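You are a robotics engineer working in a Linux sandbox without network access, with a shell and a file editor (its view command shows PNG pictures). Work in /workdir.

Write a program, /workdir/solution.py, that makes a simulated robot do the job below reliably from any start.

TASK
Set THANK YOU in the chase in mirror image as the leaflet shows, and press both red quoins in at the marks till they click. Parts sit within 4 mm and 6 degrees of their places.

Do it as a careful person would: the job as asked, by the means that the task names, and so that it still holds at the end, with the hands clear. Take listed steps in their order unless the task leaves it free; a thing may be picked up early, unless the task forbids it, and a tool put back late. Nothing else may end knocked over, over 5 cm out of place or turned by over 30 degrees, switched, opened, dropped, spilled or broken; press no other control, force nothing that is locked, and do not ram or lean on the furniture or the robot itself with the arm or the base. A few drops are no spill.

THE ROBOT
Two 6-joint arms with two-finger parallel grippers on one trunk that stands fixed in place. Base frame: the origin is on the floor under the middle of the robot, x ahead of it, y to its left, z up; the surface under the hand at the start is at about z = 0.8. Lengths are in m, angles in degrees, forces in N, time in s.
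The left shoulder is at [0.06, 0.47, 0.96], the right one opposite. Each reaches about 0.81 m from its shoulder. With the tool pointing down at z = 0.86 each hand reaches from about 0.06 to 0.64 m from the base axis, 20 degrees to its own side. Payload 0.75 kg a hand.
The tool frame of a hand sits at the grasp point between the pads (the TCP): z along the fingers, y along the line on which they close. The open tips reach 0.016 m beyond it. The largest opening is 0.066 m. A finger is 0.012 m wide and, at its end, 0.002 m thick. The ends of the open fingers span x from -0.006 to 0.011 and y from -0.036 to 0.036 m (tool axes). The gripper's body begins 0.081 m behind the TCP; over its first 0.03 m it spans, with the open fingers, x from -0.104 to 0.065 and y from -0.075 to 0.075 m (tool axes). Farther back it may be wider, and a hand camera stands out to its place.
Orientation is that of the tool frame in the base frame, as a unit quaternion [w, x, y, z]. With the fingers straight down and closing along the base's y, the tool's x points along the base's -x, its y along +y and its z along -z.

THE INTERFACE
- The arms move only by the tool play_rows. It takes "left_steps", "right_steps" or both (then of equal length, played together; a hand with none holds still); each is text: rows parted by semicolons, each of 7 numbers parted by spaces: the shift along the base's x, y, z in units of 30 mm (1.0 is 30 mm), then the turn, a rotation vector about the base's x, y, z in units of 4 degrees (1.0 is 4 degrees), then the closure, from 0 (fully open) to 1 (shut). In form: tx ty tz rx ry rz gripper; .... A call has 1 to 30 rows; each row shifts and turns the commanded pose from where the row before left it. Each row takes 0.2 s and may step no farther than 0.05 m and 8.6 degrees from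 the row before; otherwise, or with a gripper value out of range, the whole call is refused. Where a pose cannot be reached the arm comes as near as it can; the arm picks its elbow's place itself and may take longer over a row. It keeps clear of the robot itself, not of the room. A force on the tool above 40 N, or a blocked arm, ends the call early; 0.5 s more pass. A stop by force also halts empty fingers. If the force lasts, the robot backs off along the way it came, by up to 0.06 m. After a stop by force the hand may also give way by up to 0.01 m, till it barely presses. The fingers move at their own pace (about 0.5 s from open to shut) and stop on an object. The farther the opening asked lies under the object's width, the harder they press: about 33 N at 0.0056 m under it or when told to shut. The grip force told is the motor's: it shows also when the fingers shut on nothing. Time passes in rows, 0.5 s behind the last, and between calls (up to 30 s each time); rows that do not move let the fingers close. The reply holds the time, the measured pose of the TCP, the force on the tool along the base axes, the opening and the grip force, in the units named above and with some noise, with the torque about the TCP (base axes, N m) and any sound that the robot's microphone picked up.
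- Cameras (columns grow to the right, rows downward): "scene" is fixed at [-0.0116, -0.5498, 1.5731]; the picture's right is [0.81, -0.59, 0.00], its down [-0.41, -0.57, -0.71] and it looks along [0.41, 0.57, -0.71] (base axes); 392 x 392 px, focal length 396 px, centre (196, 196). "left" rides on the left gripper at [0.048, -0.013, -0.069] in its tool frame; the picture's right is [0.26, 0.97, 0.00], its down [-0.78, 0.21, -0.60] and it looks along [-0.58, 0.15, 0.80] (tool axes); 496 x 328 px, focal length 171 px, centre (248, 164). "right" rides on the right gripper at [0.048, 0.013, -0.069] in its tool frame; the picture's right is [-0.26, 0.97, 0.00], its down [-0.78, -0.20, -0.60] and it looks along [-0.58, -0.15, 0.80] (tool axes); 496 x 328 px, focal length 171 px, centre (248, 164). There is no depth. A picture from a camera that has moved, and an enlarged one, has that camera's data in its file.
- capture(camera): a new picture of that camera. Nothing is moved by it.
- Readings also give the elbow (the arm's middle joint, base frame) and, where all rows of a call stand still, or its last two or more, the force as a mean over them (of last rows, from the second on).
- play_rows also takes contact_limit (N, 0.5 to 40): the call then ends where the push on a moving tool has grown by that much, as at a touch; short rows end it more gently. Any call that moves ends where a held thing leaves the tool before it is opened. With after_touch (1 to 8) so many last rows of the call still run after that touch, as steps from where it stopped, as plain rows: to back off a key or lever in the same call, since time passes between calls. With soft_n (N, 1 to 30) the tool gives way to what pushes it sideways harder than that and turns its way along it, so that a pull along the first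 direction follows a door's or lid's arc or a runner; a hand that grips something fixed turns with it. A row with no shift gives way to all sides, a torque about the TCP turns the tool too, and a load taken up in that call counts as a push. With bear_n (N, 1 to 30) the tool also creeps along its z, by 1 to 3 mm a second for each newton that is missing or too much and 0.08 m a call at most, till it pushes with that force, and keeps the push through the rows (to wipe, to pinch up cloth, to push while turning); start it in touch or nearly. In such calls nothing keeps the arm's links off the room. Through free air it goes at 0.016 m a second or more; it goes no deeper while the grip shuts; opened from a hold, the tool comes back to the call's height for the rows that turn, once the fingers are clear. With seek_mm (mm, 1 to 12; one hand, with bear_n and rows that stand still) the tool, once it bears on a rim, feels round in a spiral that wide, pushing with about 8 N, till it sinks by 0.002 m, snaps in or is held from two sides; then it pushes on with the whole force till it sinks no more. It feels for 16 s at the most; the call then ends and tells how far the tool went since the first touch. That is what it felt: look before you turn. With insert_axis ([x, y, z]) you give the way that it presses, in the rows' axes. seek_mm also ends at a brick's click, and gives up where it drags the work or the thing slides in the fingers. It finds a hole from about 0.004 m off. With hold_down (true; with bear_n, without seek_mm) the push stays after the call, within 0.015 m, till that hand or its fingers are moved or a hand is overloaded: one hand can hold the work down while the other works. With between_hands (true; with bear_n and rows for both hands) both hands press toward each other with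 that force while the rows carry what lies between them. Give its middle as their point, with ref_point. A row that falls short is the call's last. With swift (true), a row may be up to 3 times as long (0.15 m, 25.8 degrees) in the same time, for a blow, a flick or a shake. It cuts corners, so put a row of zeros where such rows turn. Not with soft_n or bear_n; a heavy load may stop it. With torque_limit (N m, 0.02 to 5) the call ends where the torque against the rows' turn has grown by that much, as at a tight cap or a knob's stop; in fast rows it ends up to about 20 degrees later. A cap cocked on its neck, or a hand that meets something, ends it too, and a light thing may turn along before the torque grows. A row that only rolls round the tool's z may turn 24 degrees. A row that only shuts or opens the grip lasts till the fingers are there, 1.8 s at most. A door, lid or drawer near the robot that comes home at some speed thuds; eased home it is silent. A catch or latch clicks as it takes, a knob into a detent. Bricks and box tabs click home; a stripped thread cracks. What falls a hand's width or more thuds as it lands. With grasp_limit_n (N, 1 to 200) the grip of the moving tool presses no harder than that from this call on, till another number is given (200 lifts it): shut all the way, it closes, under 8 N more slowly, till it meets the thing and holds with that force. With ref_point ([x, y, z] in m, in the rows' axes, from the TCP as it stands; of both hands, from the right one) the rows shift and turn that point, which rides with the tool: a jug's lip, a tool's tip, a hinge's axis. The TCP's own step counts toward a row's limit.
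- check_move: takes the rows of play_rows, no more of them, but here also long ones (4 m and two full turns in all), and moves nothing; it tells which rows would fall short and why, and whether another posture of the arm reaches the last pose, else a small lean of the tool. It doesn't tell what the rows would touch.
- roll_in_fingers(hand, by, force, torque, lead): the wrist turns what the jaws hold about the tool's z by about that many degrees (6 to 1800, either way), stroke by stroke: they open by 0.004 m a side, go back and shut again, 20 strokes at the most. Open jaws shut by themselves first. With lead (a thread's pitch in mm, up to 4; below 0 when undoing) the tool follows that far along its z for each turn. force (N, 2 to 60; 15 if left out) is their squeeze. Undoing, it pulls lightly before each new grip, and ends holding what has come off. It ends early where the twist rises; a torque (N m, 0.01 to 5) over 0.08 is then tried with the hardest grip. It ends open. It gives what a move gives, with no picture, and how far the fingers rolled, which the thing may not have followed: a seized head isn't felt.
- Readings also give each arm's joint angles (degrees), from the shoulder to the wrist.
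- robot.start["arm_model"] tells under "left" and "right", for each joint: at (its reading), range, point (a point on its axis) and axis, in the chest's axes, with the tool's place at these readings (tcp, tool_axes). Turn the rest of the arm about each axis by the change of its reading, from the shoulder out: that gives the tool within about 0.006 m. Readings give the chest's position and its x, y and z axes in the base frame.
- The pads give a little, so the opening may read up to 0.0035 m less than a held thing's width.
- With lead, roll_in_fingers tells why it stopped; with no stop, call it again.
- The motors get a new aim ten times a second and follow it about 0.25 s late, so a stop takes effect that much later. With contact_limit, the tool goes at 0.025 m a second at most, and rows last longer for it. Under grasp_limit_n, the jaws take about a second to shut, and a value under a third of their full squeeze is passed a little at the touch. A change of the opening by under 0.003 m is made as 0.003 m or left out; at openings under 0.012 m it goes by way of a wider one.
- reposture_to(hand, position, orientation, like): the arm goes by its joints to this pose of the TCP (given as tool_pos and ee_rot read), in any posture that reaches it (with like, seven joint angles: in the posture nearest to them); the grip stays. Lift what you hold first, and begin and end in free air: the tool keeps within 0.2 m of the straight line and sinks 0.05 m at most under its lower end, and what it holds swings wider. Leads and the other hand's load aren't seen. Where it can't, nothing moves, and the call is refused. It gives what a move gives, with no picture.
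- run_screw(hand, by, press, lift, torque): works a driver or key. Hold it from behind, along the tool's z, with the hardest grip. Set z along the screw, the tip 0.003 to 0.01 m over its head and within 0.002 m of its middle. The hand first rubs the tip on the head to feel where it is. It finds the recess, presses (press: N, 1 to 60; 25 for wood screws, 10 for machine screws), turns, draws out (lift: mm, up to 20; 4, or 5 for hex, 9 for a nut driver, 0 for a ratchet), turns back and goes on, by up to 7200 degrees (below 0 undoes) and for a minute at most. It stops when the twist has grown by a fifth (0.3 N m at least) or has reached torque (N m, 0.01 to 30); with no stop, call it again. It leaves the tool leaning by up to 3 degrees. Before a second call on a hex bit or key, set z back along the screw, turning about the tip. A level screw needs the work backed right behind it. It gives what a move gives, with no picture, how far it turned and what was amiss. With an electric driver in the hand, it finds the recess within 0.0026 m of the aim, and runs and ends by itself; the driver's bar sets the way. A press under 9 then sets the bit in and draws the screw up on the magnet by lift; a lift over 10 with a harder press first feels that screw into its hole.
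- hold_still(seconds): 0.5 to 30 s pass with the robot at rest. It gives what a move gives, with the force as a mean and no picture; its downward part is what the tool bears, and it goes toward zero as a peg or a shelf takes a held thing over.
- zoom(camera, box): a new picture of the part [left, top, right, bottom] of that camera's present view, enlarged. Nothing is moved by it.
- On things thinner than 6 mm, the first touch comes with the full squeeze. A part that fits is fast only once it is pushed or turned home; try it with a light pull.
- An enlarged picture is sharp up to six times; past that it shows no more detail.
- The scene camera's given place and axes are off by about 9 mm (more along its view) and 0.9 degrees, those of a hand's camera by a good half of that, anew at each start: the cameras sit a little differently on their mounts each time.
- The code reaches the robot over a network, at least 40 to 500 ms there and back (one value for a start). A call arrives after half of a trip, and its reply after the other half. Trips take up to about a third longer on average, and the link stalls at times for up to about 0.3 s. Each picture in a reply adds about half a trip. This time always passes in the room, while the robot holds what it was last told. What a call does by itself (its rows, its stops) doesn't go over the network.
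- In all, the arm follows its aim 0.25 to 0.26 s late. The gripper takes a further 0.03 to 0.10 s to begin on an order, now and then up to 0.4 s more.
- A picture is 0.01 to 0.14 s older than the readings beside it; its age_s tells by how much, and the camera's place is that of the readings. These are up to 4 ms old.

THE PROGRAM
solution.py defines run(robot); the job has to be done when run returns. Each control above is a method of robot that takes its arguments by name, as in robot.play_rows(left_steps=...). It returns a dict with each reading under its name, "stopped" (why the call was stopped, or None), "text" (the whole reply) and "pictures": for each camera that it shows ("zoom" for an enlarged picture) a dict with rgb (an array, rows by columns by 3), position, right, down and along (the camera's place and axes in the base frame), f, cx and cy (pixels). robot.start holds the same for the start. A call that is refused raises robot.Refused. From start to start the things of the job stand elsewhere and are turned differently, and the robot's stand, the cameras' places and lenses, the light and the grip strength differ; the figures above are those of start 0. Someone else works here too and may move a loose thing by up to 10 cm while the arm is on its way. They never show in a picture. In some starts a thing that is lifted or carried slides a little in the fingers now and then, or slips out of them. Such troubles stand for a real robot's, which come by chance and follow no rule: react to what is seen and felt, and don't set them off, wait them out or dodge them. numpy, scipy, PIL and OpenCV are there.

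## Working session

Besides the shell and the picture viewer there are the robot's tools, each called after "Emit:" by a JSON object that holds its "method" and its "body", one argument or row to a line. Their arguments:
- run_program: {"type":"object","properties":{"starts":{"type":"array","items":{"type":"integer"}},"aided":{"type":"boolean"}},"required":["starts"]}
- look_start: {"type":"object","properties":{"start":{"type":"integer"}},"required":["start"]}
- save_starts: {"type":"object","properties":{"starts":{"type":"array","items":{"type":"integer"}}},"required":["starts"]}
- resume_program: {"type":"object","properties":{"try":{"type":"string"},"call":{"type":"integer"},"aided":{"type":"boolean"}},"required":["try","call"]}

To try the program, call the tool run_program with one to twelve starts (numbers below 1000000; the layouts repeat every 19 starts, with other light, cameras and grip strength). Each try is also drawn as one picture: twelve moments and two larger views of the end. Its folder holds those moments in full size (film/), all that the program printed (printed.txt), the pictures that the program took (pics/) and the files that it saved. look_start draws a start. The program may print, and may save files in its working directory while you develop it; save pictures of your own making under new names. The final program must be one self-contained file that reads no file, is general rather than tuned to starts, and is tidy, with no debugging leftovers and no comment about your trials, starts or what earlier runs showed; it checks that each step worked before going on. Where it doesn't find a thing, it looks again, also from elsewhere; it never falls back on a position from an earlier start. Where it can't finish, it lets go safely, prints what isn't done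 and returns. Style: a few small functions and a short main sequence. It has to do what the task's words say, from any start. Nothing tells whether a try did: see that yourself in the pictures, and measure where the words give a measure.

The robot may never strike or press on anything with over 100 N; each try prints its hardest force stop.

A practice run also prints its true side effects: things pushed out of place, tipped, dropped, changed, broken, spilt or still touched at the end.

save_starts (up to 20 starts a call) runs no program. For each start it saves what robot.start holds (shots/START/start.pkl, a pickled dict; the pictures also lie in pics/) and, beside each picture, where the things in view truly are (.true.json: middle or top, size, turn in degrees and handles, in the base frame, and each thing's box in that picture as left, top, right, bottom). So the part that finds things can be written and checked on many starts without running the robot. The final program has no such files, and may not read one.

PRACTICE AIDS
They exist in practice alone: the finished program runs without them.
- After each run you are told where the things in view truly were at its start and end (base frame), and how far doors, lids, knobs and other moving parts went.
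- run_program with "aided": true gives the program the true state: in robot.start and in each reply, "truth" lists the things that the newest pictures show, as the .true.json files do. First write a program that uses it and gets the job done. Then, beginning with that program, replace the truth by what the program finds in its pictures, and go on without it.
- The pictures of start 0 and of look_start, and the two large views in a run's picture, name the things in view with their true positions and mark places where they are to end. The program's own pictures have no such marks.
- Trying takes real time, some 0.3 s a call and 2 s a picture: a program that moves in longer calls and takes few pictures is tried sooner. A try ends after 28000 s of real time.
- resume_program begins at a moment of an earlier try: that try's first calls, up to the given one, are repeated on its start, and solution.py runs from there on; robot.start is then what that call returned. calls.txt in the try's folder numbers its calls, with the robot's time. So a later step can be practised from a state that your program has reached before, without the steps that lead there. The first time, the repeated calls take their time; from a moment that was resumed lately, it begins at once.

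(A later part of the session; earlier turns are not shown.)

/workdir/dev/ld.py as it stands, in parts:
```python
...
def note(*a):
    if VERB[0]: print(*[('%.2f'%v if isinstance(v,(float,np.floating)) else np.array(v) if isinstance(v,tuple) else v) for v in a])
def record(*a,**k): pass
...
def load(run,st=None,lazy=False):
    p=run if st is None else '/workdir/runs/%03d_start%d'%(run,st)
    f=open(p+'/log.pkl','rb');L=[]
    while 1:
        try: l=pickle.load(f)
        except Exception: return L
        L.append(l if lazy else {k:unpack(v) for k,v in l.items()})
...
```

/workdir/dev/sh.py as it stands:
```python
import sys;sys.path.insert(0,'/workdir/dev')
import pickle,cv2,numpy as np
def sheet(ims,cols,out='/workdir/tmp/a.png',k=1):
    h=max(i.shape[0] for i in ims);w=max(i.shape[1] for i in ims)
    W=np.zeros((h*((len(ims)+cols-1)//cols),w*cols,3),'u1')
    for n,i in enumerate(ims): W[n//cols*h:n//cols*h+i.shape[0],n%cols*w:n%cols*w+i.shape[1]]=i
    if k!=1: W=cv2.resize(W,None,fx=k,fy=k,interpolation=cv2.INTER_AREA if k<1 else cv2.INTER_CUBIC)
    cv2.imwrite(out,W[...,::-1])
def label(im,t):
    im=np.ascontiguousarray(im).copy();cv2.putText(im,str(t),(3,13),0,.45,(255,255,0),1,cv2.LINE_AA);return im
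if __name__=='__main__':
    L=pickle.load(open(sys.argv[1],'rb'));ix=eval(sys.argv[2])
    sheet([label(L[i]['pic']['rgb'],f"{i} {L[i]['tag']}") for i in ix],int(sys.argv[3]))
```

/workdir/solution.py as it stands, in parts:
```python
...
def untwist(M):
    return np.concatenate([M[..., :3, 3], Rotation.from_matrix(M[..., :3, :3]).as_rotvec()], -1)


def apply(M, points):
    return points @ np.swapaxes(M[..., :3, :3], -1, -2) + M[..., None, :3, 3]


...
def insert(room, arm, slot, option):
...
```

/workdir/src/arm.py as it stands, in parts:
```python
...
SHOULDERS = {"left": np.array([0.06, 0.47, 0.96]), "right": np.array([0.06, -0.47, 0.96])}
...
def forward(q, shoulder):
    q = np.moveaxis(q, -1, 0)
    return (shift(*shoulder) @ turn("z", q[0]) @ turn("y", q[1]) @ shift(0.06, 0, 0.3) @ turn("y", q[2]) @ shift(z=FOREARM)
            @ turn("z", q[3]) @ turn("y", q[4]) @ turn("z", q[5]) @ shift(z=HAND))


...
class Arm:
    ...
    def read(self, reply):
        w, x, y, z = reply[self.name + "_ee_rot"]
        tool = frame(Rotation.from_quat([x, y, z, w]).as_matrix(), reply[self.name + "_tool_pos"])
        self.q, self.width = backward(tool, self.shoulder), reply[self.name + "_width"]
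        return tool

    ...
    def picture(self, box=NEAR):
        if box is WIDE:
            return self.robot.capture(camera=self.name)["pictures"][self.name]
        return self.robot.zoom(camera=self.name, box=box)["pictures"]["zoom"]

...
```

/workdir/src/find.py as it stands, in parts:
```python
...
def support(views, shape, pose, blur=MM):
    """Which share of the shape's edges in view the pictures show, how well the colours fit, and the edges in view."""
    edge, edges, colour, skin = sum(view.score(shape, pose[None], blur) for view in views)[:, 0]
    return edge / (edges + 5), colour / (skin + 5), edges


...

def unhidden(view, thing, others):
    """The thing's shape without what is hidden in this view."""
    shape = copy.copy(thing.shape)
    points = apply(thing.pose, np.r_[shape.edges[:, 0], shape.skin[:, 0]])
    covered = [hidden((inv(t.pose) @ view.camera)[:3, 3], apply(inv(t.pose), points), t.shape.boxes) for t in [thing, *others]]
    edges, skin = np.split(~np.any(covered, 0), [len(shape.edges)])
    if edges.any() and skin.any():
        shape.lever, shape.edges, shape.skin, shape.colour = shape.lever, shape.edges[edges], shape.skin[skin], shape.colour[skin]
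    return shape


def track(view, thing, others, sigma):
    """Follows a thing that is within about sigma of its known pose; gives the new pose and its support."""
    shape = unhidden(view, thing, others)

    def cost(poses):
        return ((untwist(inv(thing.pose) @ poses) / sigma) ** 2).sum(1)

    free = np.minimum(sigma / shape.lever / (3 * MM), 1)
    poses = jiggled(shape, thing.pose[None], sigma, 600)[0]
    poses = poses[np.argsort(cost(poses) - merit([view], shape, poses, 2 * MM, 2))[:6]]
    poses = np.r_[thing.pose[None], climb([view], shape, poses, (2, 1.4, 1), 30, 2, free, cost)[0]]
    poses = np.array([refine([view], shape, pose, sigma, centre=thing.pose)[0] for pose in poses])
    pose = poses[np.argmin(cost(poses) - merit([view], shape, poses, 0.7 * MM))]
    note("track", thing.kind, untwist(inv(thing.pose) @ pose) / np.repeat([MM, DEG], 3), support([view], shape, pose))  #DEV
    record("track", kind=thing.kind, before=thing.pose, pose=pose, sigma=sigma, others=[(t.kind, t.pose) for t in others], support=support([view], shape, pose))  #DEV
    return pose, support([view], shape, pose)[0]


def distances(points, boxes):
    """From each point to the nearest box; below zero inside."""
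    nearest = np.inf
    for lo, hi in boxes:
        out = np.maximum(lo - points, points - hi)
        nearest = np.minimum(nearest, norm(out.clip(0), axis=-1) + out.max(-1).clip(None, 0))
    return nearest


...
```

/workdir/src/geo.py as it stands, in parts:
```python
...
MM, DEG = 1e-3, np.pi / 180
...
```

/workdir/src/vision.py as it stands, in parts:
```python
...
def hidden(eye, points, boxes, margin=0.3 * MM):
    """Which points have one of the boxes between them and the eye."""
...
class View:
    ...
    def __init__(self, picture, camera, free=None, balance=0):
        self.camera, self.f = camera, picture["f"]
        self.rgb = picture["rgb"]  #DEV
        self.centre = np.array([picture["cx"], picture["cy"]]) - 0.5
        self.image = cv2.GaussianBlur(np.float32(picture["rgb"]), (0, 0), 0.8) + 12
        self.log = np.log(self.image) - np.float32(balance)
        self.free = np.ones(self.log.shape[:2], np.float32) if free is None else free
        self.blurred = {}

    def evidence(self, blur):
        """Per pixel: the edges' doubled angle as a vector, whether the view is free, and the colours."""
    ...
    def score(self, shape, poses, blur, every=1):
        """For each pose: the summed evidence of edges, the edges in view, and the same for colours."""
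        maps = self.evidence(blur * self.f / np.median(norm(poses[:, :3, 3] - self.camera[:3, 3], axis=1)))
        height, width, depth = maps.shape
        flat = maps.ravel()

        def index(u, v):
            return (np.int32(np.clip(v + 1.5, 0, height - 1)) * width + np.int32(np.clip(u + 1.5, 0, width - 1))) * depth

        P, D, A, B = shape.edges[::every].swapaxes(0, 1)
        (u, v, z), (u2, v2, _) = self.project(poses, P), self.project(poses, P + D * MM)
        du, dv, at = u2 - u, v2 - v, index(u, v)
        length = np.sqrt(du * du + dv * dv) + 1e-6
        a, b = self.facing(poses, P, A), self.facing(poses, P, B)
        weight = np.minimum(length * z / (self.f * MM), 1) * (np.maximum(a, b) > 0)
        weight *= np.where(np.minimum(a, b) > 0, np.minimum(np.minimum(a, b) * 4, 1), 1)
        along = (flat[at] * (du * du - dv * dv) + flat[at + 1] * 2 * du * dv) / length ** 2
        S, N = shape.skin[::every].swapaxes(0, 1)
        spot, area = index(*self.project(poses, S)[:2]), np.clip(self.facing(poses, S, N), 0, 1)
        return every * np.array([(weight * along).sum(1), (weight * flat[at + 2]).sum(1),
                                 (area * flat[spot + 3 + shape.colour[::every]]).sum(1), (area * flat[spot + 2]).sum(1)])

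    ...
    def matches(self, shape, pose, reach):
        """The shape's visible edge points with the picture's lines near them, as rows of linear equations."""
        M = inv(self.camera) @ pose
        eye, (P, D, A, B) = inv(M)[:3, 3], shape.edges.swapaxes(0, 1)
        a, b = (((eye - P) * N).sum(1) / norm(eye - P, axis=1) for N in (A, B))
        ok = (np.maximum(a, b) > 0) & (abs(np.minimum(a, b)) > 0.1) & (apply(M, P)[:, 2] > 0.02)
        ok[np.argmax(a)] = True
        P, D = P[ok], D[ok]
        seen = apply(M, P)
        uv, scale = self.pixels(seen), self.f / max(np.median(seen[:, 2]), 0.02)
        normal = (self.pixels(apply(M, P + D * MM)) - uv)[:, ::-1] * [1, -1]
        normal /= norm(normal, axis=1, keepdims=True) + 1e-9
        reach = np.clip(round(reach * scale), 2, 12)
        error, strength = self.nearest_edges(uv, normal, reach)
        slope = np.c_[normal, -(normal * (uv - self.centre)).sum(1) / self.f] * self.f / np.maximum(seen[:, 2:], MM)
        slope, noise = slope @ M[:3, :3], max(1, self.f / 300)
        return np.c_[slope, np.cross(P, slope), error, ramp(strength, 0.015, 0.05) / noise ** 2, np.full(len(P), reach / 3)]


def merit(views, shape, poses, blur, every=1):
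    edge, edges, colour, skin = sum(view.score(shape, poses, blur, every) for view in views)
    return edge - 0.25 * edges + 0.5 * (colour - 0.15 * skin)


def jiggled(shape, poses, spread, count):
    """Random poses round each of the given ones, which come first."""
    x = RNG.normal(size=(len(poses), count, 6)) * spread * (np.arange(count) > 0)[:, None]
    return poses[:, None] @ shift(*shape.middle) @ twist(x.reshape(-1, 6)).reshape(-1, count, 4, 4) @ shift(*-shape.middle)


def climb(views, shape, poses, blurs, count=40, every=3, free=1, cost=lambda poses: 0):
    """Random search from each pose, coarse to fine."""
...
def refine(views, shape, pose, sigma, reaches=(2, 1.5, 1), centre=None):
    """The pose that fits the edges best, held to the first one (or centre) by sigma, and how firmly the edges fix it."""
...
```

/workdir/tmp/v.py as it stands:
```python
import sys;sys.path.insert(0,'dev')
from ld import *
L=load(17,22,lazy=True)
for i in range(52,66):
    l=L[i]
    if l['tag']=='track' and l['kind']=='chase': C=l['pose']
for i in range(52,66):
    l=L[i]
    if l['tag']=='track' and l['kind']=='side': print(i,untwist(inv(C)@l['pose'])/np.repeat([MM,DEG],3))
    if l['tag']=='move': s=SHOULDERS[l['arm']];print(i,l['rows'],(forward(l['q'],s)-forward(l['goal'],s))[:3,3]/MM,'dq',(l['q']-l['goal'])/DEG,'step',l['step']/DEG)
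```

```bash
cd /workdir && ls runs/017_start29 runs/017_start29/film | head -50; cat dev/t_plan.py dev/v.py dev/ld.py; grep -E "inserted|placed|=====|plan|push" runs/017_start29/notes.txt | cut -c1-190 | head -90
```

```text
runs/017_start29:
calls.txt
film
film.png
log.pkl
notes.txt
pics
printed.txt
solution.py

runs/017_start29/film:
00_0s.png
01_26s.png
02_57s.png
03_99s.png
04_150s.png
05_204s.png
06_256s.png
07_331s.png
08_416s.png
09_546s.png
10_672s.png
11_824s.png
# offline dry run of the planner on the found parts
from ld import *
def setup(lay):
    room,arm,vs,tr=dataset(lay,'left');_,a2,vr,_=dataset(lay,'right');room.arms[1].errors=a2.errors
    f=f'tmp/mats{lay}.pkl'
    if not os.path.exists(f): pickle.dump([find_mat(v,room.chase.pose[:2,3]+(0.01,s*.3)).pose for v,s in((vr,-1),(vs,1))],open(f,'wb'))
    room.mats=[Thing('mat',M) for M in pickle.load(open(f,'rb'))]
    room.clutter=Thing("clutter", shift(*room.mats[-1].pose[:3, 3] + (0.248, -0.14, 0)))
    M=pickle.load(open(f'tmp/leaf{lay}.pkl','rb'));room.leaflet.pose=flat(M,M[2,3])@turn('x',62*DEG)
    for h in 'lr': room.loose+=[Thing(k,M) for k,M,_ in pickle.load(open(f'tmp/F{lay}{h}.pkl','rb'))]
    for t in room.loose:
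        z=lowest(t.shape,t.pose);t.pose=seated(t.shape,t.pose,np.clip(z,TABLE,MAT) if z<0.8055 else MAT)
    return room
def one(lay):
    room=setup(lay);out=[];t0=time.time();G=globals()
    def take_(room,arm,part,grip,pose,op): arm.held=part,grip;arm.width=abs(grip[:3,1])@part.shape.size-3*MM if part.kind!='quoin' else .026 if abs(grip[0,1])>.5 else .008;room.busy={arm}
    def set_down(room,arm,pose,rest): arm.held[0].pose=rest;arm.held=None;out[-1]+='S'
    def hand_over(room,arm,pose,grip,w): o=room.other(arm);o.held=arm.held[0],grip;o.width=w-3*MM;arm.held=None;out[-1]+='H';room.busy={o}
    def insert(room,arm,slot,opt):
        part,g=arm.held;part.pose=room.chase.pose@slot.pose@shift(y=-opt[1]);room.loose.remove(part);room.placed.append(part);arm.held=None
        t=np.degrees(np.arcsin((opt[3]@g)[:3,2]@(1,0,0)));out[-1]+='%s%d'%(arm.name[0],opt[1]/MM)+('t%d'%t if abs(t)>20 else '')+('r%d'%(opt[2]/DEG) if opt[2] else '');return part
    def note(*a):
        if a[0]=='plan' and min(a[-1])>float(sys.argv[2]): out[-1]+='(%.0f)'%min(a[-1])
        if a[0]=='push': out[-1]+='p'+a[2][0]+('%d'%(a[5]/MM) if a[5]<.06 else '')+('s' if a[4] else '')+('(%.0f)'%a[3] if a[3]>3 else '')
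    G.update(take=take_,set_down=set_down,hand_over=hand_over,insert=insert,note=note,go=lambda*a,**k:0,watch_chase=lambda*a:0,check_placed=lambda*a:0);room.travel=lambda*a,**k:0
    import ld;vars(ld).update({k:G[k] for k in 'take set_down hand_over insert note go watch_chase check_placed'.split()})
    for slot in form(room):
        out.append(slot.kind[:2]+':')
        try:
            part=fill(room,slot)
            if part.shape.size[0]>.1 and norm((inv(room.chase.pose@slot.pose)@part.pose)[:3,3])>MM: push_home(room,part,slot)
        except Trouble as e:
            out[-1]+='FAIL'
            for a in room.arms: a.held=None
            c=[t for t in room.loose if t.kind==slot.kind]
            if 'push' not in str(e):
                if c: room.loose.remove(c[0])
                part=Thing(slot.kind,room.chase.pose@slot.pose@shift(y=-slot.gaps[0]));room.placed.append(part)
            if part.shape.size[0]>.1: shove(room,part,slot,0)
    print(lay,'%ds'%(time.time()-t0),*out,flush=True)
if __name__=='__main__': pmap(one,eval(sys.argv[1]))
# v.py run start cols k idx... : the look at or before each record number, with the tracks that follow it
from ld import *
L=load(int(sys.argv[1]),int(sys.argv[2]),lazy=True);room=Room(Fake(L[0]));ims=[];k=float(sys.argv[4])
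for a in sys.argv[5:]:
    plain=a.endswith('p');i=min(int(a.rstrip('p')),len(L)-1)
    while L[i]['tag']!='look': i-=1
    v=lookview(room,L[i]);items=[];j=i+1;txt=f'#{i} {L[i]["arm"][0]}'
    v.rgb=np.uint8(255*(v.rgb/255)**.75)
    while j<len(L) and L[j]['tag']=='track':
        t=L[j];th=Thing(t['kind'],t['pose']);items.append((unhidden(v,th,[Thing(*o) for o in t['others']]),t['pose'],(0,255,255) if t['kind']!='chase' else (0,255,0)));txt+=' %s %.2f'%(t['kind'],t['support'][0]);j+=1
    v.rgb[v.free==0]//=np.uint8((1,1,2))
    ims.append(label(draw(v,[] if plain else items,k),txt))
sheet(ims,int(sys.argv[3]))
import sys,os;os.environ['OMP_NUM_THREADS']='1';sys.path[:0]=['/workdir/dev','/workdir']
import subprocess,pickle,glob,time
from sh import sheet,label
_M="geo shapes vision find arm room calib survey grasp form".split()
_src=''.join(open(f'/workdir/src/{m}.py').read() for m in _M if os.path.exists(f'/workdir/src/{m}.py'))
_src='\n'.join(l for l in _src.split('\n') if '#DEVIMPORT' not in l)
VERB=[False]
def note(*a):
    if VERB[0]: print(*[('%.2f'%v if isinstance(v,(float,np.floating)) else np.array(v) if isinstance(v,tuple) else v) for v in a])
def record(*a,**k): pass
open('/workdir/tmp/_all%d.py'%os.getpid(),'w').write(_src)
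exec(compile(_src,'/workdir/tmp/_all%d.py'%os.getpid(),'exec'))
import atexit;atexit.register(lambda:os.remove('/workdir/tmp/_all%d.py'%os.getpid()))
np.set_printoptions(precision=2,suppress=True,linewidth=200,sign=' ',floatmode='fixed')
def unpack(v):
    if isinstance(v,dict) and isinstance(v.get('rgb'),bytes): return dict(v,rgb=cv2.imdecode(np.frombuffer(v['rgb'],'u1'),1))
    if isinstance(v,list): return [unpack(a) for a in v]
    return v
def load(run,st=None,lazy=False):
    p=run if st is None else '/workdir/runs/%03d_start%d'%(run,st)
    f=open(p+'/log.pkl','rb');L=[]
    while 1:
        try: l=pickle.load(f)
        except Exception: return L
        L.append(l if lazy else {k:unpack(v) for k,v in l.items()})
class Fake:
    def __init__(s,l): s.start=dict(l['start'],pictures=dict(zip(SHOULDERS,unpack(l['pics']))))
def draw(v,items,k=2):
    im=cv2.resize(v.rgb,None,fx=k,fy=k,interpolation=cv2.INTER_CUBIC if k>=1 else cv2.INTER_AREA)
    for it in items:
        s,M=it[:2];col=it[2] if len(it)>2 else (0,255,255)
        P,D,A,B=s.edges.swapaxes(0,1);ok=np.maximum(v.facing(M[None],P,A),v.facing(M[None],P,B))[0]>0
        if s.boxes: ok&=~hidden((inv(M)@v.camera)[:3,3],P,s.boxes)
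        if not ok.any(): continue
        u,w,_=v.project(M[None],P[ok])
        for p in np.c_[u[0],w[0]]:
            if abs(p).max()<1e4: cv2.circle(im,tuple(int(a) for a in ((p+.5)*k-.5)*16),12,col,-1,cv2.LINE_AA,4)
    return im
def kind_of(n):
    w=n.split()
    return {'letter':w[1].upper(),'heart':'heart','long':'side','diamond':'border','pale':'spacer','printing':'chase'}[w[0]]
def lookview(room,l):
    a=[a for a in room.arms if a.name==l['arm']][0];a.errors=l['errors'];a.width=l['width'];a.balance=l['balance']
    return a.view(unpack(l['picture']))
DS={l:((14,38+l) if l<12 else (15,38+l)) for l in range(19)};DS[10]=(15,67)
WANT={'left':list('THANKYOU')+['heart']*2+['quoin']*2,'right':['side']*2+['border']*2+['spacer']*3+['blue']}
def dataset(lay,h):
    L=load(*DS[lay],lazy=True);room=Room(Fake(L[0]));set_chase(room,[l for l in L if l['tag']=='cal'][0]['chase'])
    vs=[lookview(room,l) for l in L if l['tag']=='look' and l['arm']==h];tr={}
    for T in [L[0]['start']['truth']]+[l['truth'] for l in L if l['tag']=='truth']:
        for t in T:
            n=t['name'];k='blue' if 'blue' in n else 'quoin' if 'quoin' in n else kind_of(n)
            tr[k,round(t['centre'][0],2),round(t['centre'][1],2)]=dict(t,kind=k)
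    tr=list(tr.values());tr=[t for i,t in enumerate(tr) if not any(u['kind']==t['kind'] and norm(np.subtract(u['centre'],t['centre']))<.005 for u in tr[:i])]
    return room,[a for a in room.arms if a.name==h][0],vs,[t for t in tr if t['kind'] in WANT[h]]
def pmap(f,items):
    import multiprocessing as mp
    with mp.get_context('fork').Pool(2) as p: return p.map(f,items,1)
  202 #47 ===== side 0
  202 #47 plan side right insert (1.860 4.635 1.808)
  239 #55 plan side right insert (1.600)
  255 #63 inserted side (3.142 0.060 0.000) [1.2226 0.4571 4.9448] [ 1.0231 -0.2296  4.1113  0.3579  0.5898 -0.0873]
  261 #67 placed side [-11.7967  -0.0737   7.7914  -5.5062  -5.5914  89.2595] 0.567
  261 #67 push side right 1.113 0 0.066 [ 0.      0.5878 -0.809 ] [-0.      0.809   0.5878] 0.662
  286 #76 placed side [-74.19     0.0882   7.901    0.8269   1.2017  89.9991] 0.653
  286 #76 ===== side 1
  286 #76 plan side right insert (0.854)
  303 #83 plan side right insert (0.835)
  327 #91 inserted side (0 0.011 0.000) [2.4683 2.0202 3.8706] [ 2.3165 -1.4694  3.4157 -0.1695  0.3247 -0.4092]
  333 #95 placed side [ 63.9328  -0.2018   8.0055  -0.6121   0.6469 -90.4135] 0.591
  333 #95 push side left 0.929 0 0.066 [ 0.      0.4067 -0.9135] [-0.      0.9135  0.4067] 0.432
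  355 #105 placed side [ 73.4989  -0.1368   8.4401  -0.7309   0.312  -89.9914] 0.635
  355 #105 ===== border 2
  356 #105 plan border right insert (1.305 1.420)
  370 #113 plan border right insert (1.164)
  386 #121 inserted border (0 0.012 0.000) [2.1197 1.9471 5.1142] [-1.9954 -1.0075  3.2924 -0.4818  1.532   0.8215]
  399 #129 inserted border (0 0.012 0.000) [0.2622 1.2391 3.8084] [-0.1641 -0.953   3.5302 -0.5103 -0.1923  0.2472]
  404 #133 placed border [ 0.5292 59.9814  7.7911  0.4538  0.4318 -1.6444] 0.352
  404 #133 push border left 0.947 0 0.066 [ 0.      0.309  -0.9511] [-0.      0.9511  0.309 ] 0.329
  420 #143 placed border [ 0.6926 71.3736  8.8148  1.3301 -0.2859  0.2282] 0.623
  420 #143 ===== spacer 3
  421 #143 plan spacer right insert (1.306 1.306 1.273)
  434 #151 plan spacer right insert (1.252)
  449 #159 inserted spacer (0 0.020 0.000) [0.1801 2.8254 3.8508] [ 0.1495  2.5101  2.966   0.0128 -0.767  -0.2736]
  453 #163 placed spacer [ 0.6806 38.5568  7.8324  3.6087  0.3373  0.2012] 0.535
  453 #163 push spacer left 0.853 0 0.066 [ 0.      0.309  -0.9511] [-0.      0.9511  0.309 ] 0.329
  470 #173 placed spacer [ 1.4533 58.7569  8.0354  2.2623 -0.2784 -0.9195] 0.236
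  471 #173 ===== T 4
  471 #173 plan T left insert (2.181)
  486 #180 plan T left insert (1.381)
  498 #188 inserted T (0.000 0.016 0.000) [2.1621 3.5129 2.9805] [-2.1152  3.4778  2.7829  0.5654  0.1362 -0.1574]
  502 #192 placed T [54.9352 24.0042  8.5124 -0.4594 -1.164  -0.3789] 0.540
  502 #192 ===== H 5
  502 #192 plan H left insert (1.189)
  514 #199 plan H left insert (1.182)
  524 #207 inserted H (0.000 0.016 0.000) [2.4411 2.19   1.9825] [-2.39    2.1531  1.6983  0.1729  1.0279 -0.1635]
  528 #211 placed H [28.635  23.2974  7.8906  0.3527 -1.6309 -0.5331] 0.551
  528 #211 ===== A 6
  528 #211 plan A left insert (1.296)
  537 #218 plan A left insert (1.249)
  550 #226 inserted A (0.000 0.016 0.000) [2.9992 1.4938 2.819 ] [-2.6981  1.3896  2.6715  0.0976 -0.487   0.4249]
  554 #230 placed A [ 1.9311 22.8225  8.2945 -0.9047 -1.5982  0.5758] 0.537
  554 #230 ===== N 7
  555 #230 plan N left insert (0.937 3.721)
  565 #237 plan N left insert (1.032)
  586 #245 inserted N (0.000 0.016 0.000) [2.2151 2.7883 0.8211] [ 2.1169 -2.4962  0.5801  0.5969 -0.2705  0.3285]
  590 #249 placed N [-25.0239  24.408    7.468   -1.6627  -2.9837   0.3363] 0.516
  590 #249 ===== K 8
  591 #249 plan K left insert (1.673)
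  602 #256 plan K left insert (1.033)
  628 #264 inserted K (0.000 0.016 0.000) [0.855  2.2744 3.4694] [ 0.7891  2.2697  2.4324  0.0749 -4.4763 -0.018 ]
  633 #268 placed K [-51.4252  23.2121   8.092   -0.9504  -1.5923  -0.6161] 0.510
  633 #268 ===== spacer 9
  633 #268 plan spacer right insert (1.218 1.218)
  646 #276 plan spacer right insert (1.172)
  659 #284 inserted spacer (0 0.036 0.000) [0.3203 1.1155 2.6148] [ 0.0501  0.9613  1.3421 -0.0159 -1.1036  0.1298]
  662 #288 placed spacer [  0.4243 -21.218    8.024   -5.1631  -0.1551  -0.068 ] 0.571
  662 #288 push spacer left 0.600 0 0.066 [ 0.      0.2079 -0.9781] [-0.      0.9781  0.2079] 0.237
  677 #298 placed spacer [ 0.228  11.7498  8.783  12.5766 -0.2022  0.1165] 0.641
  677 #298 ===== heart 10
  678 #298 plan heart left insert (1.146 1.174)
  690 #305 plan heart left insert (1.074)
  704 #313 inserted heart (0.000 0.020 0.000) [2.1262 2.077  3.3797] [-2.0221  1.9969  2.944   0.4666  1.3069  0.344 ]
  709 #317 placed heart [ 55.1226 -24.1844   7.6543   0.9728  -4.0208   0.9014] 0.556
  709 #317 ===== Y 11
  709 #317 plan Y left insert (1.147)
  717 #324 plan Y left insert (1.106)
  729 #332 inserted Y (0.000 0.020 0.000) [2.0699 3.3316 3.5573] [-1.4517  3.2784  3.1947 -0.0046 -1.5296  0.2227]
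  735 #336 placed Y [ 27.6219 -24.1184   7.9097  -0.069   -1.378    0.5683] 0.512
  735 #336 ===== O 12
  735 #336 plan O left insert (0.964)
  746 #343 plan O left insert (0.957)
  757 #351 inserted O (0.000 0.020 0.000) [1.3906 3.2255 1.1025] [-1.2387  3.1047  0.8635  0.2212  0.7329  0.5078]
  760 #355 placed O [  0.92   -24.5495   7.6677  -2.5528  -2.4055   2.2479] 0.587
  760 #355 ===== U 13
  760 #355 plan U left insert (0.941)
  770 #362 plan U left insert (0.940)
  787 #370 inserted U (0.000 0.020 0.000) [1.625  2.6793 0.0833] [-1.2141  2.4374 -0.0084  0.0486 -0.2684  1.0536]
  793 #374 placed U [-25.7496 -24.5707   7.9185  -2.8007  -0.5498   1.256 ] 0.536
  793 #374 ===== heart 14
  793 #374 plan heart left insert (0.983)
  809 #381 plan heart left insert (0.963)
  838 #389 inserted heart (0.000 0.020 0.000) [2.6846 2.2935 2.9153] [-2.4963  2.0169  2.3083 -0.3867  2.1833  0.5934]
  844 #393 placed heart [-52.5659 -24.1784   7.9865   0.006    0.2775  -0.6026] 0.512
  844 #393 ===== spacer 15
  844 #393 plan spacer right insert (1.754)
  856 #401 plan spacer right insert (1.188)
  871 #409 inserted spacer (0 0.034 0.000) [1.6696 0.5953 4.0179] [-1.6657 -0.4912  3.859   0.1747  0.1248  0.0426]
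```

View /workdir/runs/017_start29/film.png

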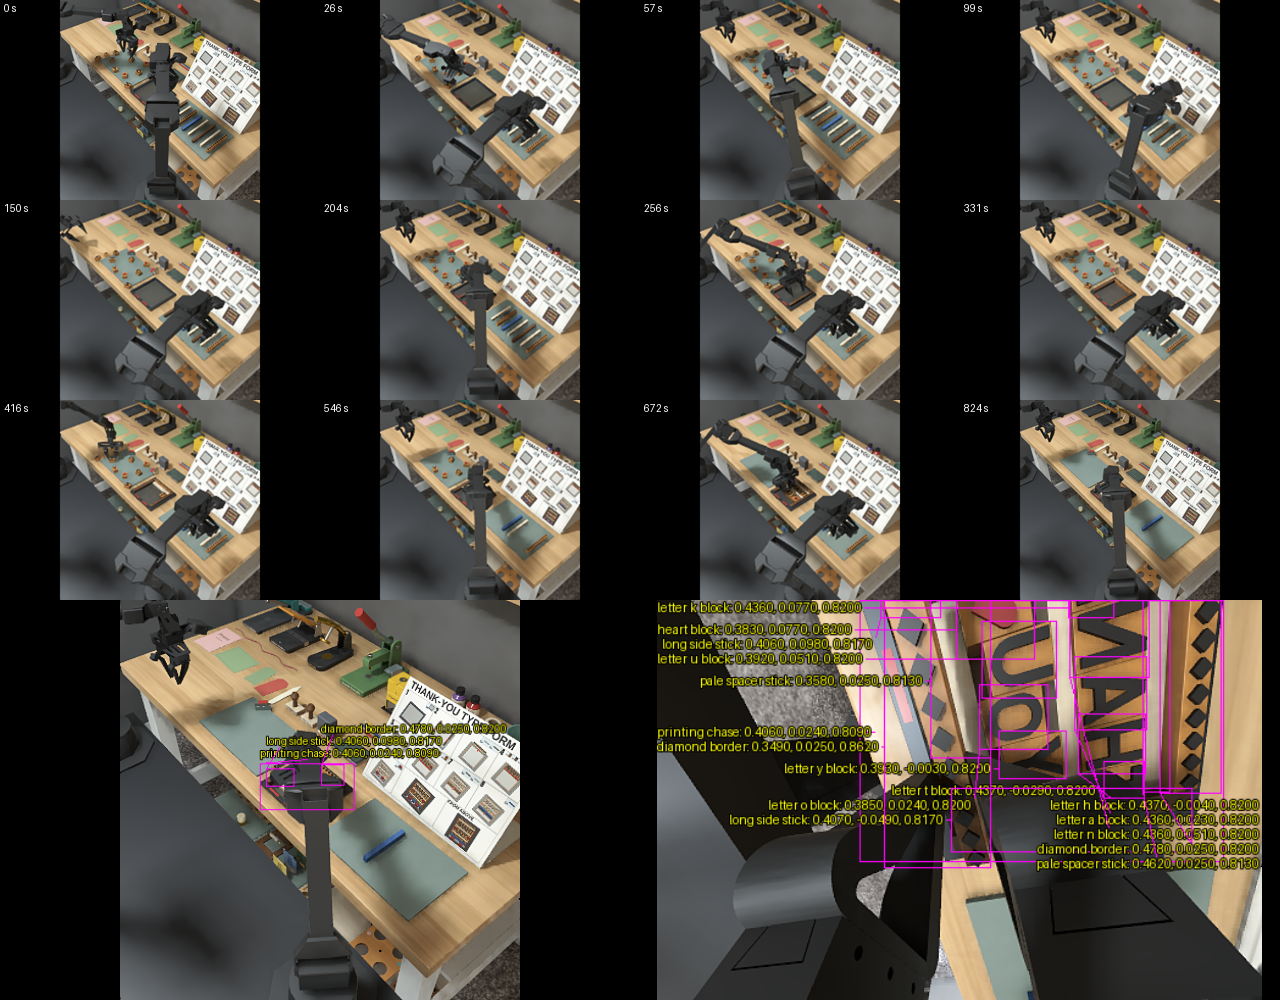

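```bash
cd /workdir && ls start0/pics; ls runs/017_start29/pics | head -5; cat runs/017_start29/printed.txt | tail -5; tail -30 runs/017_start29/notes.txt | cut -c1-200
```

```text
000_left.json
000_left.png
000_right.json
000_right.png
000_scene.json
000_scene.png
000_left.json
000_left.png
000_right.json
000_right.png
000_scene.json
error the border part did not go in
16 989
  905 #429 travel right [0. 0. 0. 0. 0.]
  911 #431 track border [ 0.3626  0.7306  0.7573  0.4814 -0.9992  0.0881] (0.549 0.119 101.127)
  911 #432 track chase [ 0.1006 -0.0252  0.4174  0.1604  0.051   0.0482] (0.640 0.582 45.244)
  923 #435 track border [ 0.3266 -0.6187  0.3959 -0.3429  1.2747 -0.5905] (0.531 -0.057 101.513)
  923 #436 track chase [-0.1158  0.1731  0.3852  0.211  -0.0561  0.1677] (0.614 0.494 50.061)
  923 #437 inserted border (0 0.018 0.000) [ 3.3866  2.313  12.4288] [ 3.1717 -1.3788 11.9646 -0.9272  0.318  -0.8072]
  929 #439 track border [-1.1095  0.2618  0.1011  0.6822 -0.0134  0.1875] (0.548 0.127 100.947)
  929 #440 track chase [ 0.4167 -0.0972  0.5973  0.1637  0.0575 -0.0966] (0.647 0.524 56.827)
  942 #443 track border [ 0.0266 -0.0838 -0.645  -0.7098  1.1658 -0.1956] (0.541 -0.021 101.754)
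  942 #444 track chase [-0.5279  0.1663  0.299   0.0827  0.0022  0.0381] (0.617 0.452 49.345)
  942 #445 inserted border (0 0.018 0.000) [ 2.8969  1.5768 12.0062] [ 2.7653 -1.134  11.5904 -1.2889  0.2382 -0.3802]
  949 #447 track border [ 0.1482  0.2435 -0.5426  0.6595 -0.1011  0.2053] (0.552 0.163 101.674)
  949 #448 track chase [ 0.0476 -0.182   0.4651  0.1812  0.0123 -0.1145] (0.658 0.528 58.964)
  962 #451 track border [-0.4787 -0.3396  0.1894 -0.1892  1.6062 -0.398 ] (0.534 0.027 102.836)
  962 #452 track chase [ 0.0228  0.1777  0.3088  0.1774 -0.0161  0.1387] (0.613 0.468 50.226)
  962 #453 inserted border (0 0.018 0.000) [ 2.99    1.0726 12.251 ] [ 2.6506 -0.4574 11.3009 -0.7377  0.7553 -0.5285]
  969 #455 track border [ 0.6501  0.4761 -0.0956  0.1418 -0.696   0.434 ] (0.550 0.173 101.832)
  969 #456 track chase [ 0.2578 -0.2777  0.5898  0.2131 -0.0386 -0.156 ] (0.667 0.532 57.152)
  983 #459 track border [-0.6215 -0.6571 -0.2471 -0.2401  1.4563 -0.4196] (0.529 0.011 103.136)
  983 #460 track chase [-0.4442  0.5777  0.3241  0.0983 -0.0752  0.1134] (0.620 0.474 50.266)
  983 #461 inserted border (0 0.018 0.000) [ 2.871   1.1414 11.7565] [ 2.6172 -0.6828 11.0067 -0.8525  0.5697 -0.3932]
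  989 #462 Traceback (most recent call last):
  File "solution.py", line 1552, in run
    part=fill(room,slot)
  File "solution.py", line 1466, in fill
    placed = best_plan(room, slot, [(arm, part, Grips(grip[None], np.array([arm.width + 3 * MM]), np.zeros(1)))])[1].step()
  File "solution.py", line 1445, in insert
    raise Trouble(f"the {part.kind} part did not go in")
<run_path>.Trouble: the border part did not go in
```

```bash
cd /workdir && ls tmp | grep -v -E "^(F|leaf[0-9]|mats)" | head -40; ls runs; ls dev
```

```text
T0l.pkl
T0r.pkl
T10l.pkl
T10r.pkl
T11l.pkl
T11r.pkl
T12l.pkl
T12r.pkl
T13l.pkl
T13r.pkl
T14l.pkl
T14r.pkl
T15l.pkl
T15r.pkl
T16l.pkl
T16r.pkl
T17l.pkl
T17r.pkl
T18l.pkl
T18r.pkl
T1l.pkl
T1r.pkl
T2l.pkl
T2r.pkl
T3l.pkl
T3r.pkl
T4l.pkl
T4r.pkl
T5l.pkl
T5r.pkl
T6l.pkl
T6r.pkl
T7l.pkl
T7r.pkl
T8l.pkl
T8r.pkl
T9l.pkl
T9r.pkl
a.png
b.png
002_start16
003_start16
004_start16
005_start16
006_start16
007_start16
008_start16
009_start1
009_start2
009_start3
010_start2
011_start100
011_start101
011_start102
011_start103
011_start104
011_start105
011_start106
011_start107
011_start108
011_start109
011_start110
011_start111
012_start108
013_start19
013_start20
014_start38
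014_start39
014_start40
014_start41
014_start42
014_start43
014_start44
014_start45
014_start46
014_start47
014_start48
014_start49
015_start50
015_start51
015_start52
015_start53
015_start54
015_start55
015_start56
015_start67
016_start2
017_start22
017_start29
017_start35
b2.py
base.py
boot.py
devlog.py
e1.py
e2.py
e3.py
e4.py
e5.py
e6.py
kin.py
ld.py
m1.py
m2.py
runs
sh.py
t_b.py
t_ba.py
t_ba2.py
t_ba3.py
t_c.py
t_cal.py
t_cal2.py
t_cal3.py
t_cal4.py
t_cc.py
t_col.py
t_col2.py
t_col3.py
t_col4.py
t_col5.py
t_dim.py
t_dim2.py
t_f.py
t_find.py
t_fing.py
t_fing2.py
t_fing3.py
t_g.py
t_hand.py
t_inh.py
t_j.py
t_k.py
t_lab.py
t_lay.py
t_leaf.py
t_m.py
t_m2.py
t_mat.py
t_ortho.py
t_plan.py
t_s.py
t_sag.py
t_view.py
tmp
v.py
v_find.py
vis0.py
```

```bash
cd /workdir && grep -h clasp runs/017_start*/notes.txt | cut -c1-120; cat > dev/t_mv.py <<'E'
from ld import *
rows=[]
for st in (22,29,35):
    L=load(17,st,lazy=True)
    for l in L:
        if l['tag']=='move':
            sh=SHOULDERS[l['arm']];g=forward(l['goal'],sh);p=forward(l['q'],sh);a=forward(l['goal']-l['step'],sh)
            rows.append((l['touch'],(g-a)[2,3]/MM,norm((g-a)[:3,3])/MM,(p-g)[2,3]/MM,*((l['q']-l['goal'])/DEG*np.sign(l['step'])),*(l['step']/DEG),norm((g[:3,3]-sh)[:2])))
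R=np.array(rows)
for name,m in [('free down small',(R[:,0]==0)&(R[:,1]<-3)&(R[:,2]<20)),('free down big',(R[:,0]==0)&(R[:,1]<-3)&(R[:,2]>20)),('free up',(R[:,0]==0)&(R[:,1]>3))]:
    print(name,m.sum(),'dz',R[m,3].mean().round(2),R[m,3].std().round(2),'joint overshoot',R[m,4:10].mean(0),R[m,4:10].std(0))
E
python3 dev/t_mv.py
```

```text
  236 #51 clasp side 14.600 [-0.5684  0.2356 -0.9141 -0.03   -0.4178  0.024 ]
  301 #71 clasp side 14.500 [ 1.0275 -1.016   0.5895  0.1181  0.2083  0.0184]
  371 #101 clasp border 14.500 [-0.1039  1.2668 -1.0063 -0.0385 -0.1164 -0.1551]
  235 #52 clasp side 14.500 [ 0.2069  0.0515  1.1601 -0.2665 -0.0325 -0.0135]
  297 #80 clasp side 14.500 [ 0.4634 -1.5694 -0.15    0.1649  0.0581 -0.3076]
  366 #110 clasp border 14.500 [-0.074  -0.3835  0.0469  0.1948  0.11    0.1902]
  431 #148 clasp spacer 11.900 [ 1.5243 -0.9426  0.695   0.0076  0.1403 -0.2222]
  482 #177 clasp T 35.900 [-1.9356  1.4254 -0.871  -0.1072 -0.2007 -0.2523]
  511 #196 clasp H 35.900 [-0.8551  0.7969  0.8157 -0.4557  0.0183  0.045 ]
  534 #215 clasp A 35.900 [ 1.494   0.3369  1.5884 -0.0197  0.4824 -0.2237]
  562 #234 clasp N 35.900 [ 0.4027 -1.1061  0.7744  0.4269  0.0012 -0.152 ]
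  598 #253 clasp K 35.900 [-0.3742  1.7873  0.6876 -0.5881 -0.2617  0.0692]
  643 #273 clasp spacer 11.900 [ 0.6249 -0.3299  0.7368  0.0196  0.2088  0.1129]
  686 #302 clasp heart 35.900 [ 0.4199  0.4168  1.5764  0.0411  0.2249 -0.0983]
  714 #321 clasp Y 35.900 [ 1.5053  0.6928  2.1666 -0.1609  0.4374  0.0055]
  742 #340 clasp O 35.900 [-0.4127 -0.1244  0.095  -0.1152 -0.0592  0.0573]
  767 #359 clasp U 35.900 [-0.2191 -0.085   1.3015  0.1081  0.1099 -0.0393]
  806 #378 clasp heart 35.900 [ 0.0102 -0.9035 -0.0353  0.2448 -0.0411 -0.0293]
  853 #398 clasp spacer 11.900 [ 0.7139 -1.8446 -0.7139  0.0733  0.0003  0.2141]
  902 #426 clasp border 14.500 [ 1.2765  0.1429  1.0206  0.0667  0.3935 -0.0899]
  232 #56 clasp side 14.600 [-0.3198 -0.8932 -0.3792  0.062   0.0861 -0.4312]
  295 #86 clasp side 14.600 [ 0.2763  0.9465  1.0707 -0.1636  0.0786  0.1452]
  357 #116 clasp border 14.600 [ 0.1113 -0.396   1.0163  0.051   0.0126  0.0202]
free down small 25 dz -0.77 0.83 joint overshoot [-0.03  0.12  0.09 -0.05 -0.16 -0.04] [ 0.10  0.15  0.15  0.17  0.19  0.20]
free down big 94 dz 0.39 2.42 joint overshoot [ 0.03  0.11  0.01 -0.01 -0.10  0.10] [ 0.19  0.34  0.48  0.25  0.41  0.32]
free up 96 dz 0.47 1.81 joint overshoot [ 0.01 -0.02  0.01  0.00  0.07  0.08] [ 0.17  0.27  0.45  0.20  0.32  0.23]
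```

```bash
cd /workdir && cp -r src src_v1 && python3 - <<'E'
import re
def sub(f,a,b,n=1):
    s=open(f).read();assert s.count(a)>=1,(f,a);open(f,'w').write(s.replace(a,b) if n==0 else s.replace(a,b,n))
f='src/vision.py'
sub(f,'''        self.blurred = {}
''','''        self.blurred = {}
        self.edges = self.skin = slice(None)  # which of a shape's points count
''')
sub(f,"P, D, A, B = shape.edges[::every].swapaxes(0, 1)","P, D, A, B = shape.edges[self.edges][::every].swapaxes(0, 1)")
sub(f,"S, N = shape.skin[::every].swapaxes(0, 1)","(S, N), colour = shape.skin[self.skin][::every].swapaxes(0, 1), shape.colour[self.skin][::every]")
sub(f,"flat[spot + 3 + shape.colour[::every]]","flat[spot + 3 + colour]")
sub(f,"inv(M)[:3, 3], shape.edges.swapaxes(0, 1)","inv(M)[:3, 3], shape.edges[self.edges].swapaxes(0, 1)")
f='src/find.py'
s=open(f).read()
a=s.index('def unhidden(');b=s.index('def distances(')
s=s[:a]+'''def unhidden(view, thing, others):
    """The view, blind to the points of the thing that are hidden in it."""
    view, shape = copy.copy(view), thing.shape
    points = apply(thing.pose, np.r_[shape.edges[:, 0], shape.skin[:, 0]])
    covered = [hidden((inv(t.pose) @ view.camera)[:3, 3], apply(inv(t.pose), points), t.shape.boxes) for t in [thing, *others]]
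    edges, skin = np.split(~np.any(covered, 0), [len(shape.edges)])
    if edges.any() and skin.any():
        view.edges, view.skin = edges, skin
    return view


def fit_near(views, thing, sigma):
    """The pose within about sigma of the thing's that fits best, and its merit."""
    def cost(poses):
        return ((untwist(inv(thing.pose) @ poses) / sigma) ** 2).sum(1)

    shape = thing.shape
    poses = jiggled(shape, thing.pose[None], sigma, 600)[0]
    poses = poses[np.argsort(cost(poses) - merit(views, shape, poses, 2 * MM, 2))[:6]]
    poses = np.r_[thing.pose[None], climb(views, shape, poses, (2, 1.4, 1), 30, 2, np.minimum(sigma / shape.lever / (3 * MM), 1), cost)[0]]
    poses = np.array([refine(views, shape, pose, sigma, centre=thing.pose)[0] for pose in poses])
    merits = merit(views, shape, poses, 0.7 * MM) - cost(poses)
    return poses[merits.argmax()], merits.max()


def track(views, thing, others, sigma, doubt=15):
    """Follows a thing from its known pose: gives the new pose, its support and whether it has jumped by far more than sigma."""
    views = [unhidden(view, thing, others) for view in views]
    (near, near_merit), (far, far_merit) = fit_near(views, thing, sigma), fit_near(views, thing, 5 * sigma)
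    jumped = far_merit - doubt > near_merit
    pose = far if jumped else near
    note("track", thing.kind, untwist(inv(thing.pose) @ pose) / np.repeat([MM, DEG], 3), support(views, thing.shape, pose), "gain", far_merit - near_merit, "JUMP" * int(jumped))  #DEV
    record("track", kind=thing.kind, before=thing.pose, pose=pose, far=far, gain=far_merit - near_merit, sigma=sigma, cameras=[view.camera for view in views], others=[(t.kind, t.pose) for t in others], support=support(views, thing.shape, pose))  #DEV
    return pose, support(views, thing.shape, pose)[0], jumped


'''+s[b:]
open(f,'w').write(s)
f='src/arm.py'
sub(f,'''            return self.robot.capture(camera=self.name)["pictures"][self.name]
''','''            reply = self.robot.capture(camera=self.name)
            record("truth", truth=reply.get("truth"))  #DEV
            return reply["pictures"][self.name]
''')
E
grep -n "truth" runs/014_start38/solution.py | head -8; python3 - <<'E'
import sys;sys.path.insert(0,'/workdir/dev')
from ld import *
L=load(14,52-14+0,lazy=True) if 0 else load(15,52,lazy=True)
T=[l['truth'] for l in L if l['tag']=='truth']
print(T[0][0])
seen={}
for t in sum(T,[])+L[0]['start']['truth']: seen[t['name'],round(t['centre'][0],2),round(t['centre'][1],2)]=t
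for k,t in seen.items(): print(k,{a:b for a,b in t.items() if a not in('name','box','boxes')})
E
```

```text
916:            survey_views(room,arm);record('truth',truth=robot.capture(camera=arm.name).get('truth'))
{'name': 'printing chase', 'centre': [0.506, 0.035, 0.809], 'size': [0.184, 0.179, 0.018], 'yaw': -91.0, 'tilt': 0, 'foot_top_z': [0.8, 0.818]}
('printing chase', 0.51, 0.04) {'centre': [0.506, 0.035, 0.809], 'size': [0.184, 0.179, 0.018], 'yaw': -91.0, 'tilt': 0, 'foot_top_z': [0.8, 0.818]}
('letter t block', 0.4, 0.24) {'centre': [0.398, 0.239, 0.812], 'size': [0.025, 0.034, 0.023], 'yaw': -173.0, 'tilt': 90, 'foot_top_z': [0.8, 0.825]}
('letter h block', 0.41, 0.4) {'centre': [0.413, 0.403, 0.812], 'size': [0.026, 0.034, 0.023], 'yaw': 179.0, 'tilt': 0, 'foot_top_z': [0.8, 0.823]}
('letter a block', 0.64, 0.41) {'centre': [0.642, 0.405, 0.817], 'size': [0.028, 0.034, 0.023], 'yaw': -86.0, 'tilt': 21, 'foot_top_z': [0.8, 0.834]}
('letter n block', 0.54, 0.41) {'centre': [0.542, 0.409, 0.82], 'size': [0.027, 0.034, 0.023], 'yaw': 143.0, 'tilt': 0, 'foot_top_z': [0.808, 0.831]}
('letter k block', 0.62, 0.46) {'centre': [0.621, 0.463, 0.82], 'size': [0.026, 0.034, 0.023], 'yaw': -40.0, 'tilt': 0, 'foot_top_z': [0.808, 0.831]}
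('heart block', 0.52, 0.2) {'centre': [0.521, 0.2, 0.82], 'size': [0.026, 0.034, 0.023], 'yaw': -85.0, 'tilt': 0, 'foot_top_z': [0.808, 0.831]}
('letter y block', 0.45, 0.5) {'centre': [0.449, 0.497, 0.813], 'size': [0.027, 0.034, 0.023], 'yaw': -78.0, 'tilt': 90, 'foot_top_z': [0.8, 0.827]}
('letter o block', 0.58, 0.22) {'centre': [0.583, 0.219, 0.82], 'size': [0.027, 0.034, 0.023], 'yaw': -29.0, 'tilt': 0, 'foot_top_z': [0.808, 0.831]}
('letter u block', 0.48, 0.37) {'centre': [0.482, 0.369, 0.82], 'size': [0.026, 0.034, 0.023], 'yaw': -157.0, 'tilt': 0, 'foot_top_z': [0.808, 0.831]}
('heart block', 0.47, 0.3) {'centre': [0.475, 0.297, 0.82], 'size': [0.026, 0.034, 0.023], 'yaw': 96.0, 'tilt': 0, 'foot_top_z': [0.808, 0.831]}
('long side stick', 0.57, -0.12) {'centre': [0.57, -0.121, 0.817], 'size': [0.154, 0.013, 0.018], 'yaw': 162.0, 'tilt': 0, 'foot_top_z': [0.808, 0.826]}
('long side stick', 0.53, -0.33) {'centre': [0.53, -0.33, 0.817], 'size': [0.154, 0.013, 0.018], 'yaw': 0.0, 'tilt': 0, 'foot_top_z': [0.808, 0.826]}
('diamond border', 0.53, -0.21) {'centre': [0.53, -0.21, 0.82], 'size': [0.132, 0.013, 0.023], 'yaw': 0.0, 'tilt': 0, 'foot_top_z': [0.808, 0.831]}
('diamond border', 0.55, -0.46) {'centre': [0.548, -0.459, 0.806], 'size': [0.132, 0.013, 0.023], 'yaw': -15.0, 'tilt': 90, 'foot_top_z': [0.8, 0.813]}
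('pale spacer stick', 0.53, -0.17) {'centre': [0.53, -0.17, 0.817], 'size': [0.132, 0.01, 0.018], 'yaw': 0.0, 'tilt': 0, 'foot_top_z': [0.808, 0.826]}
```

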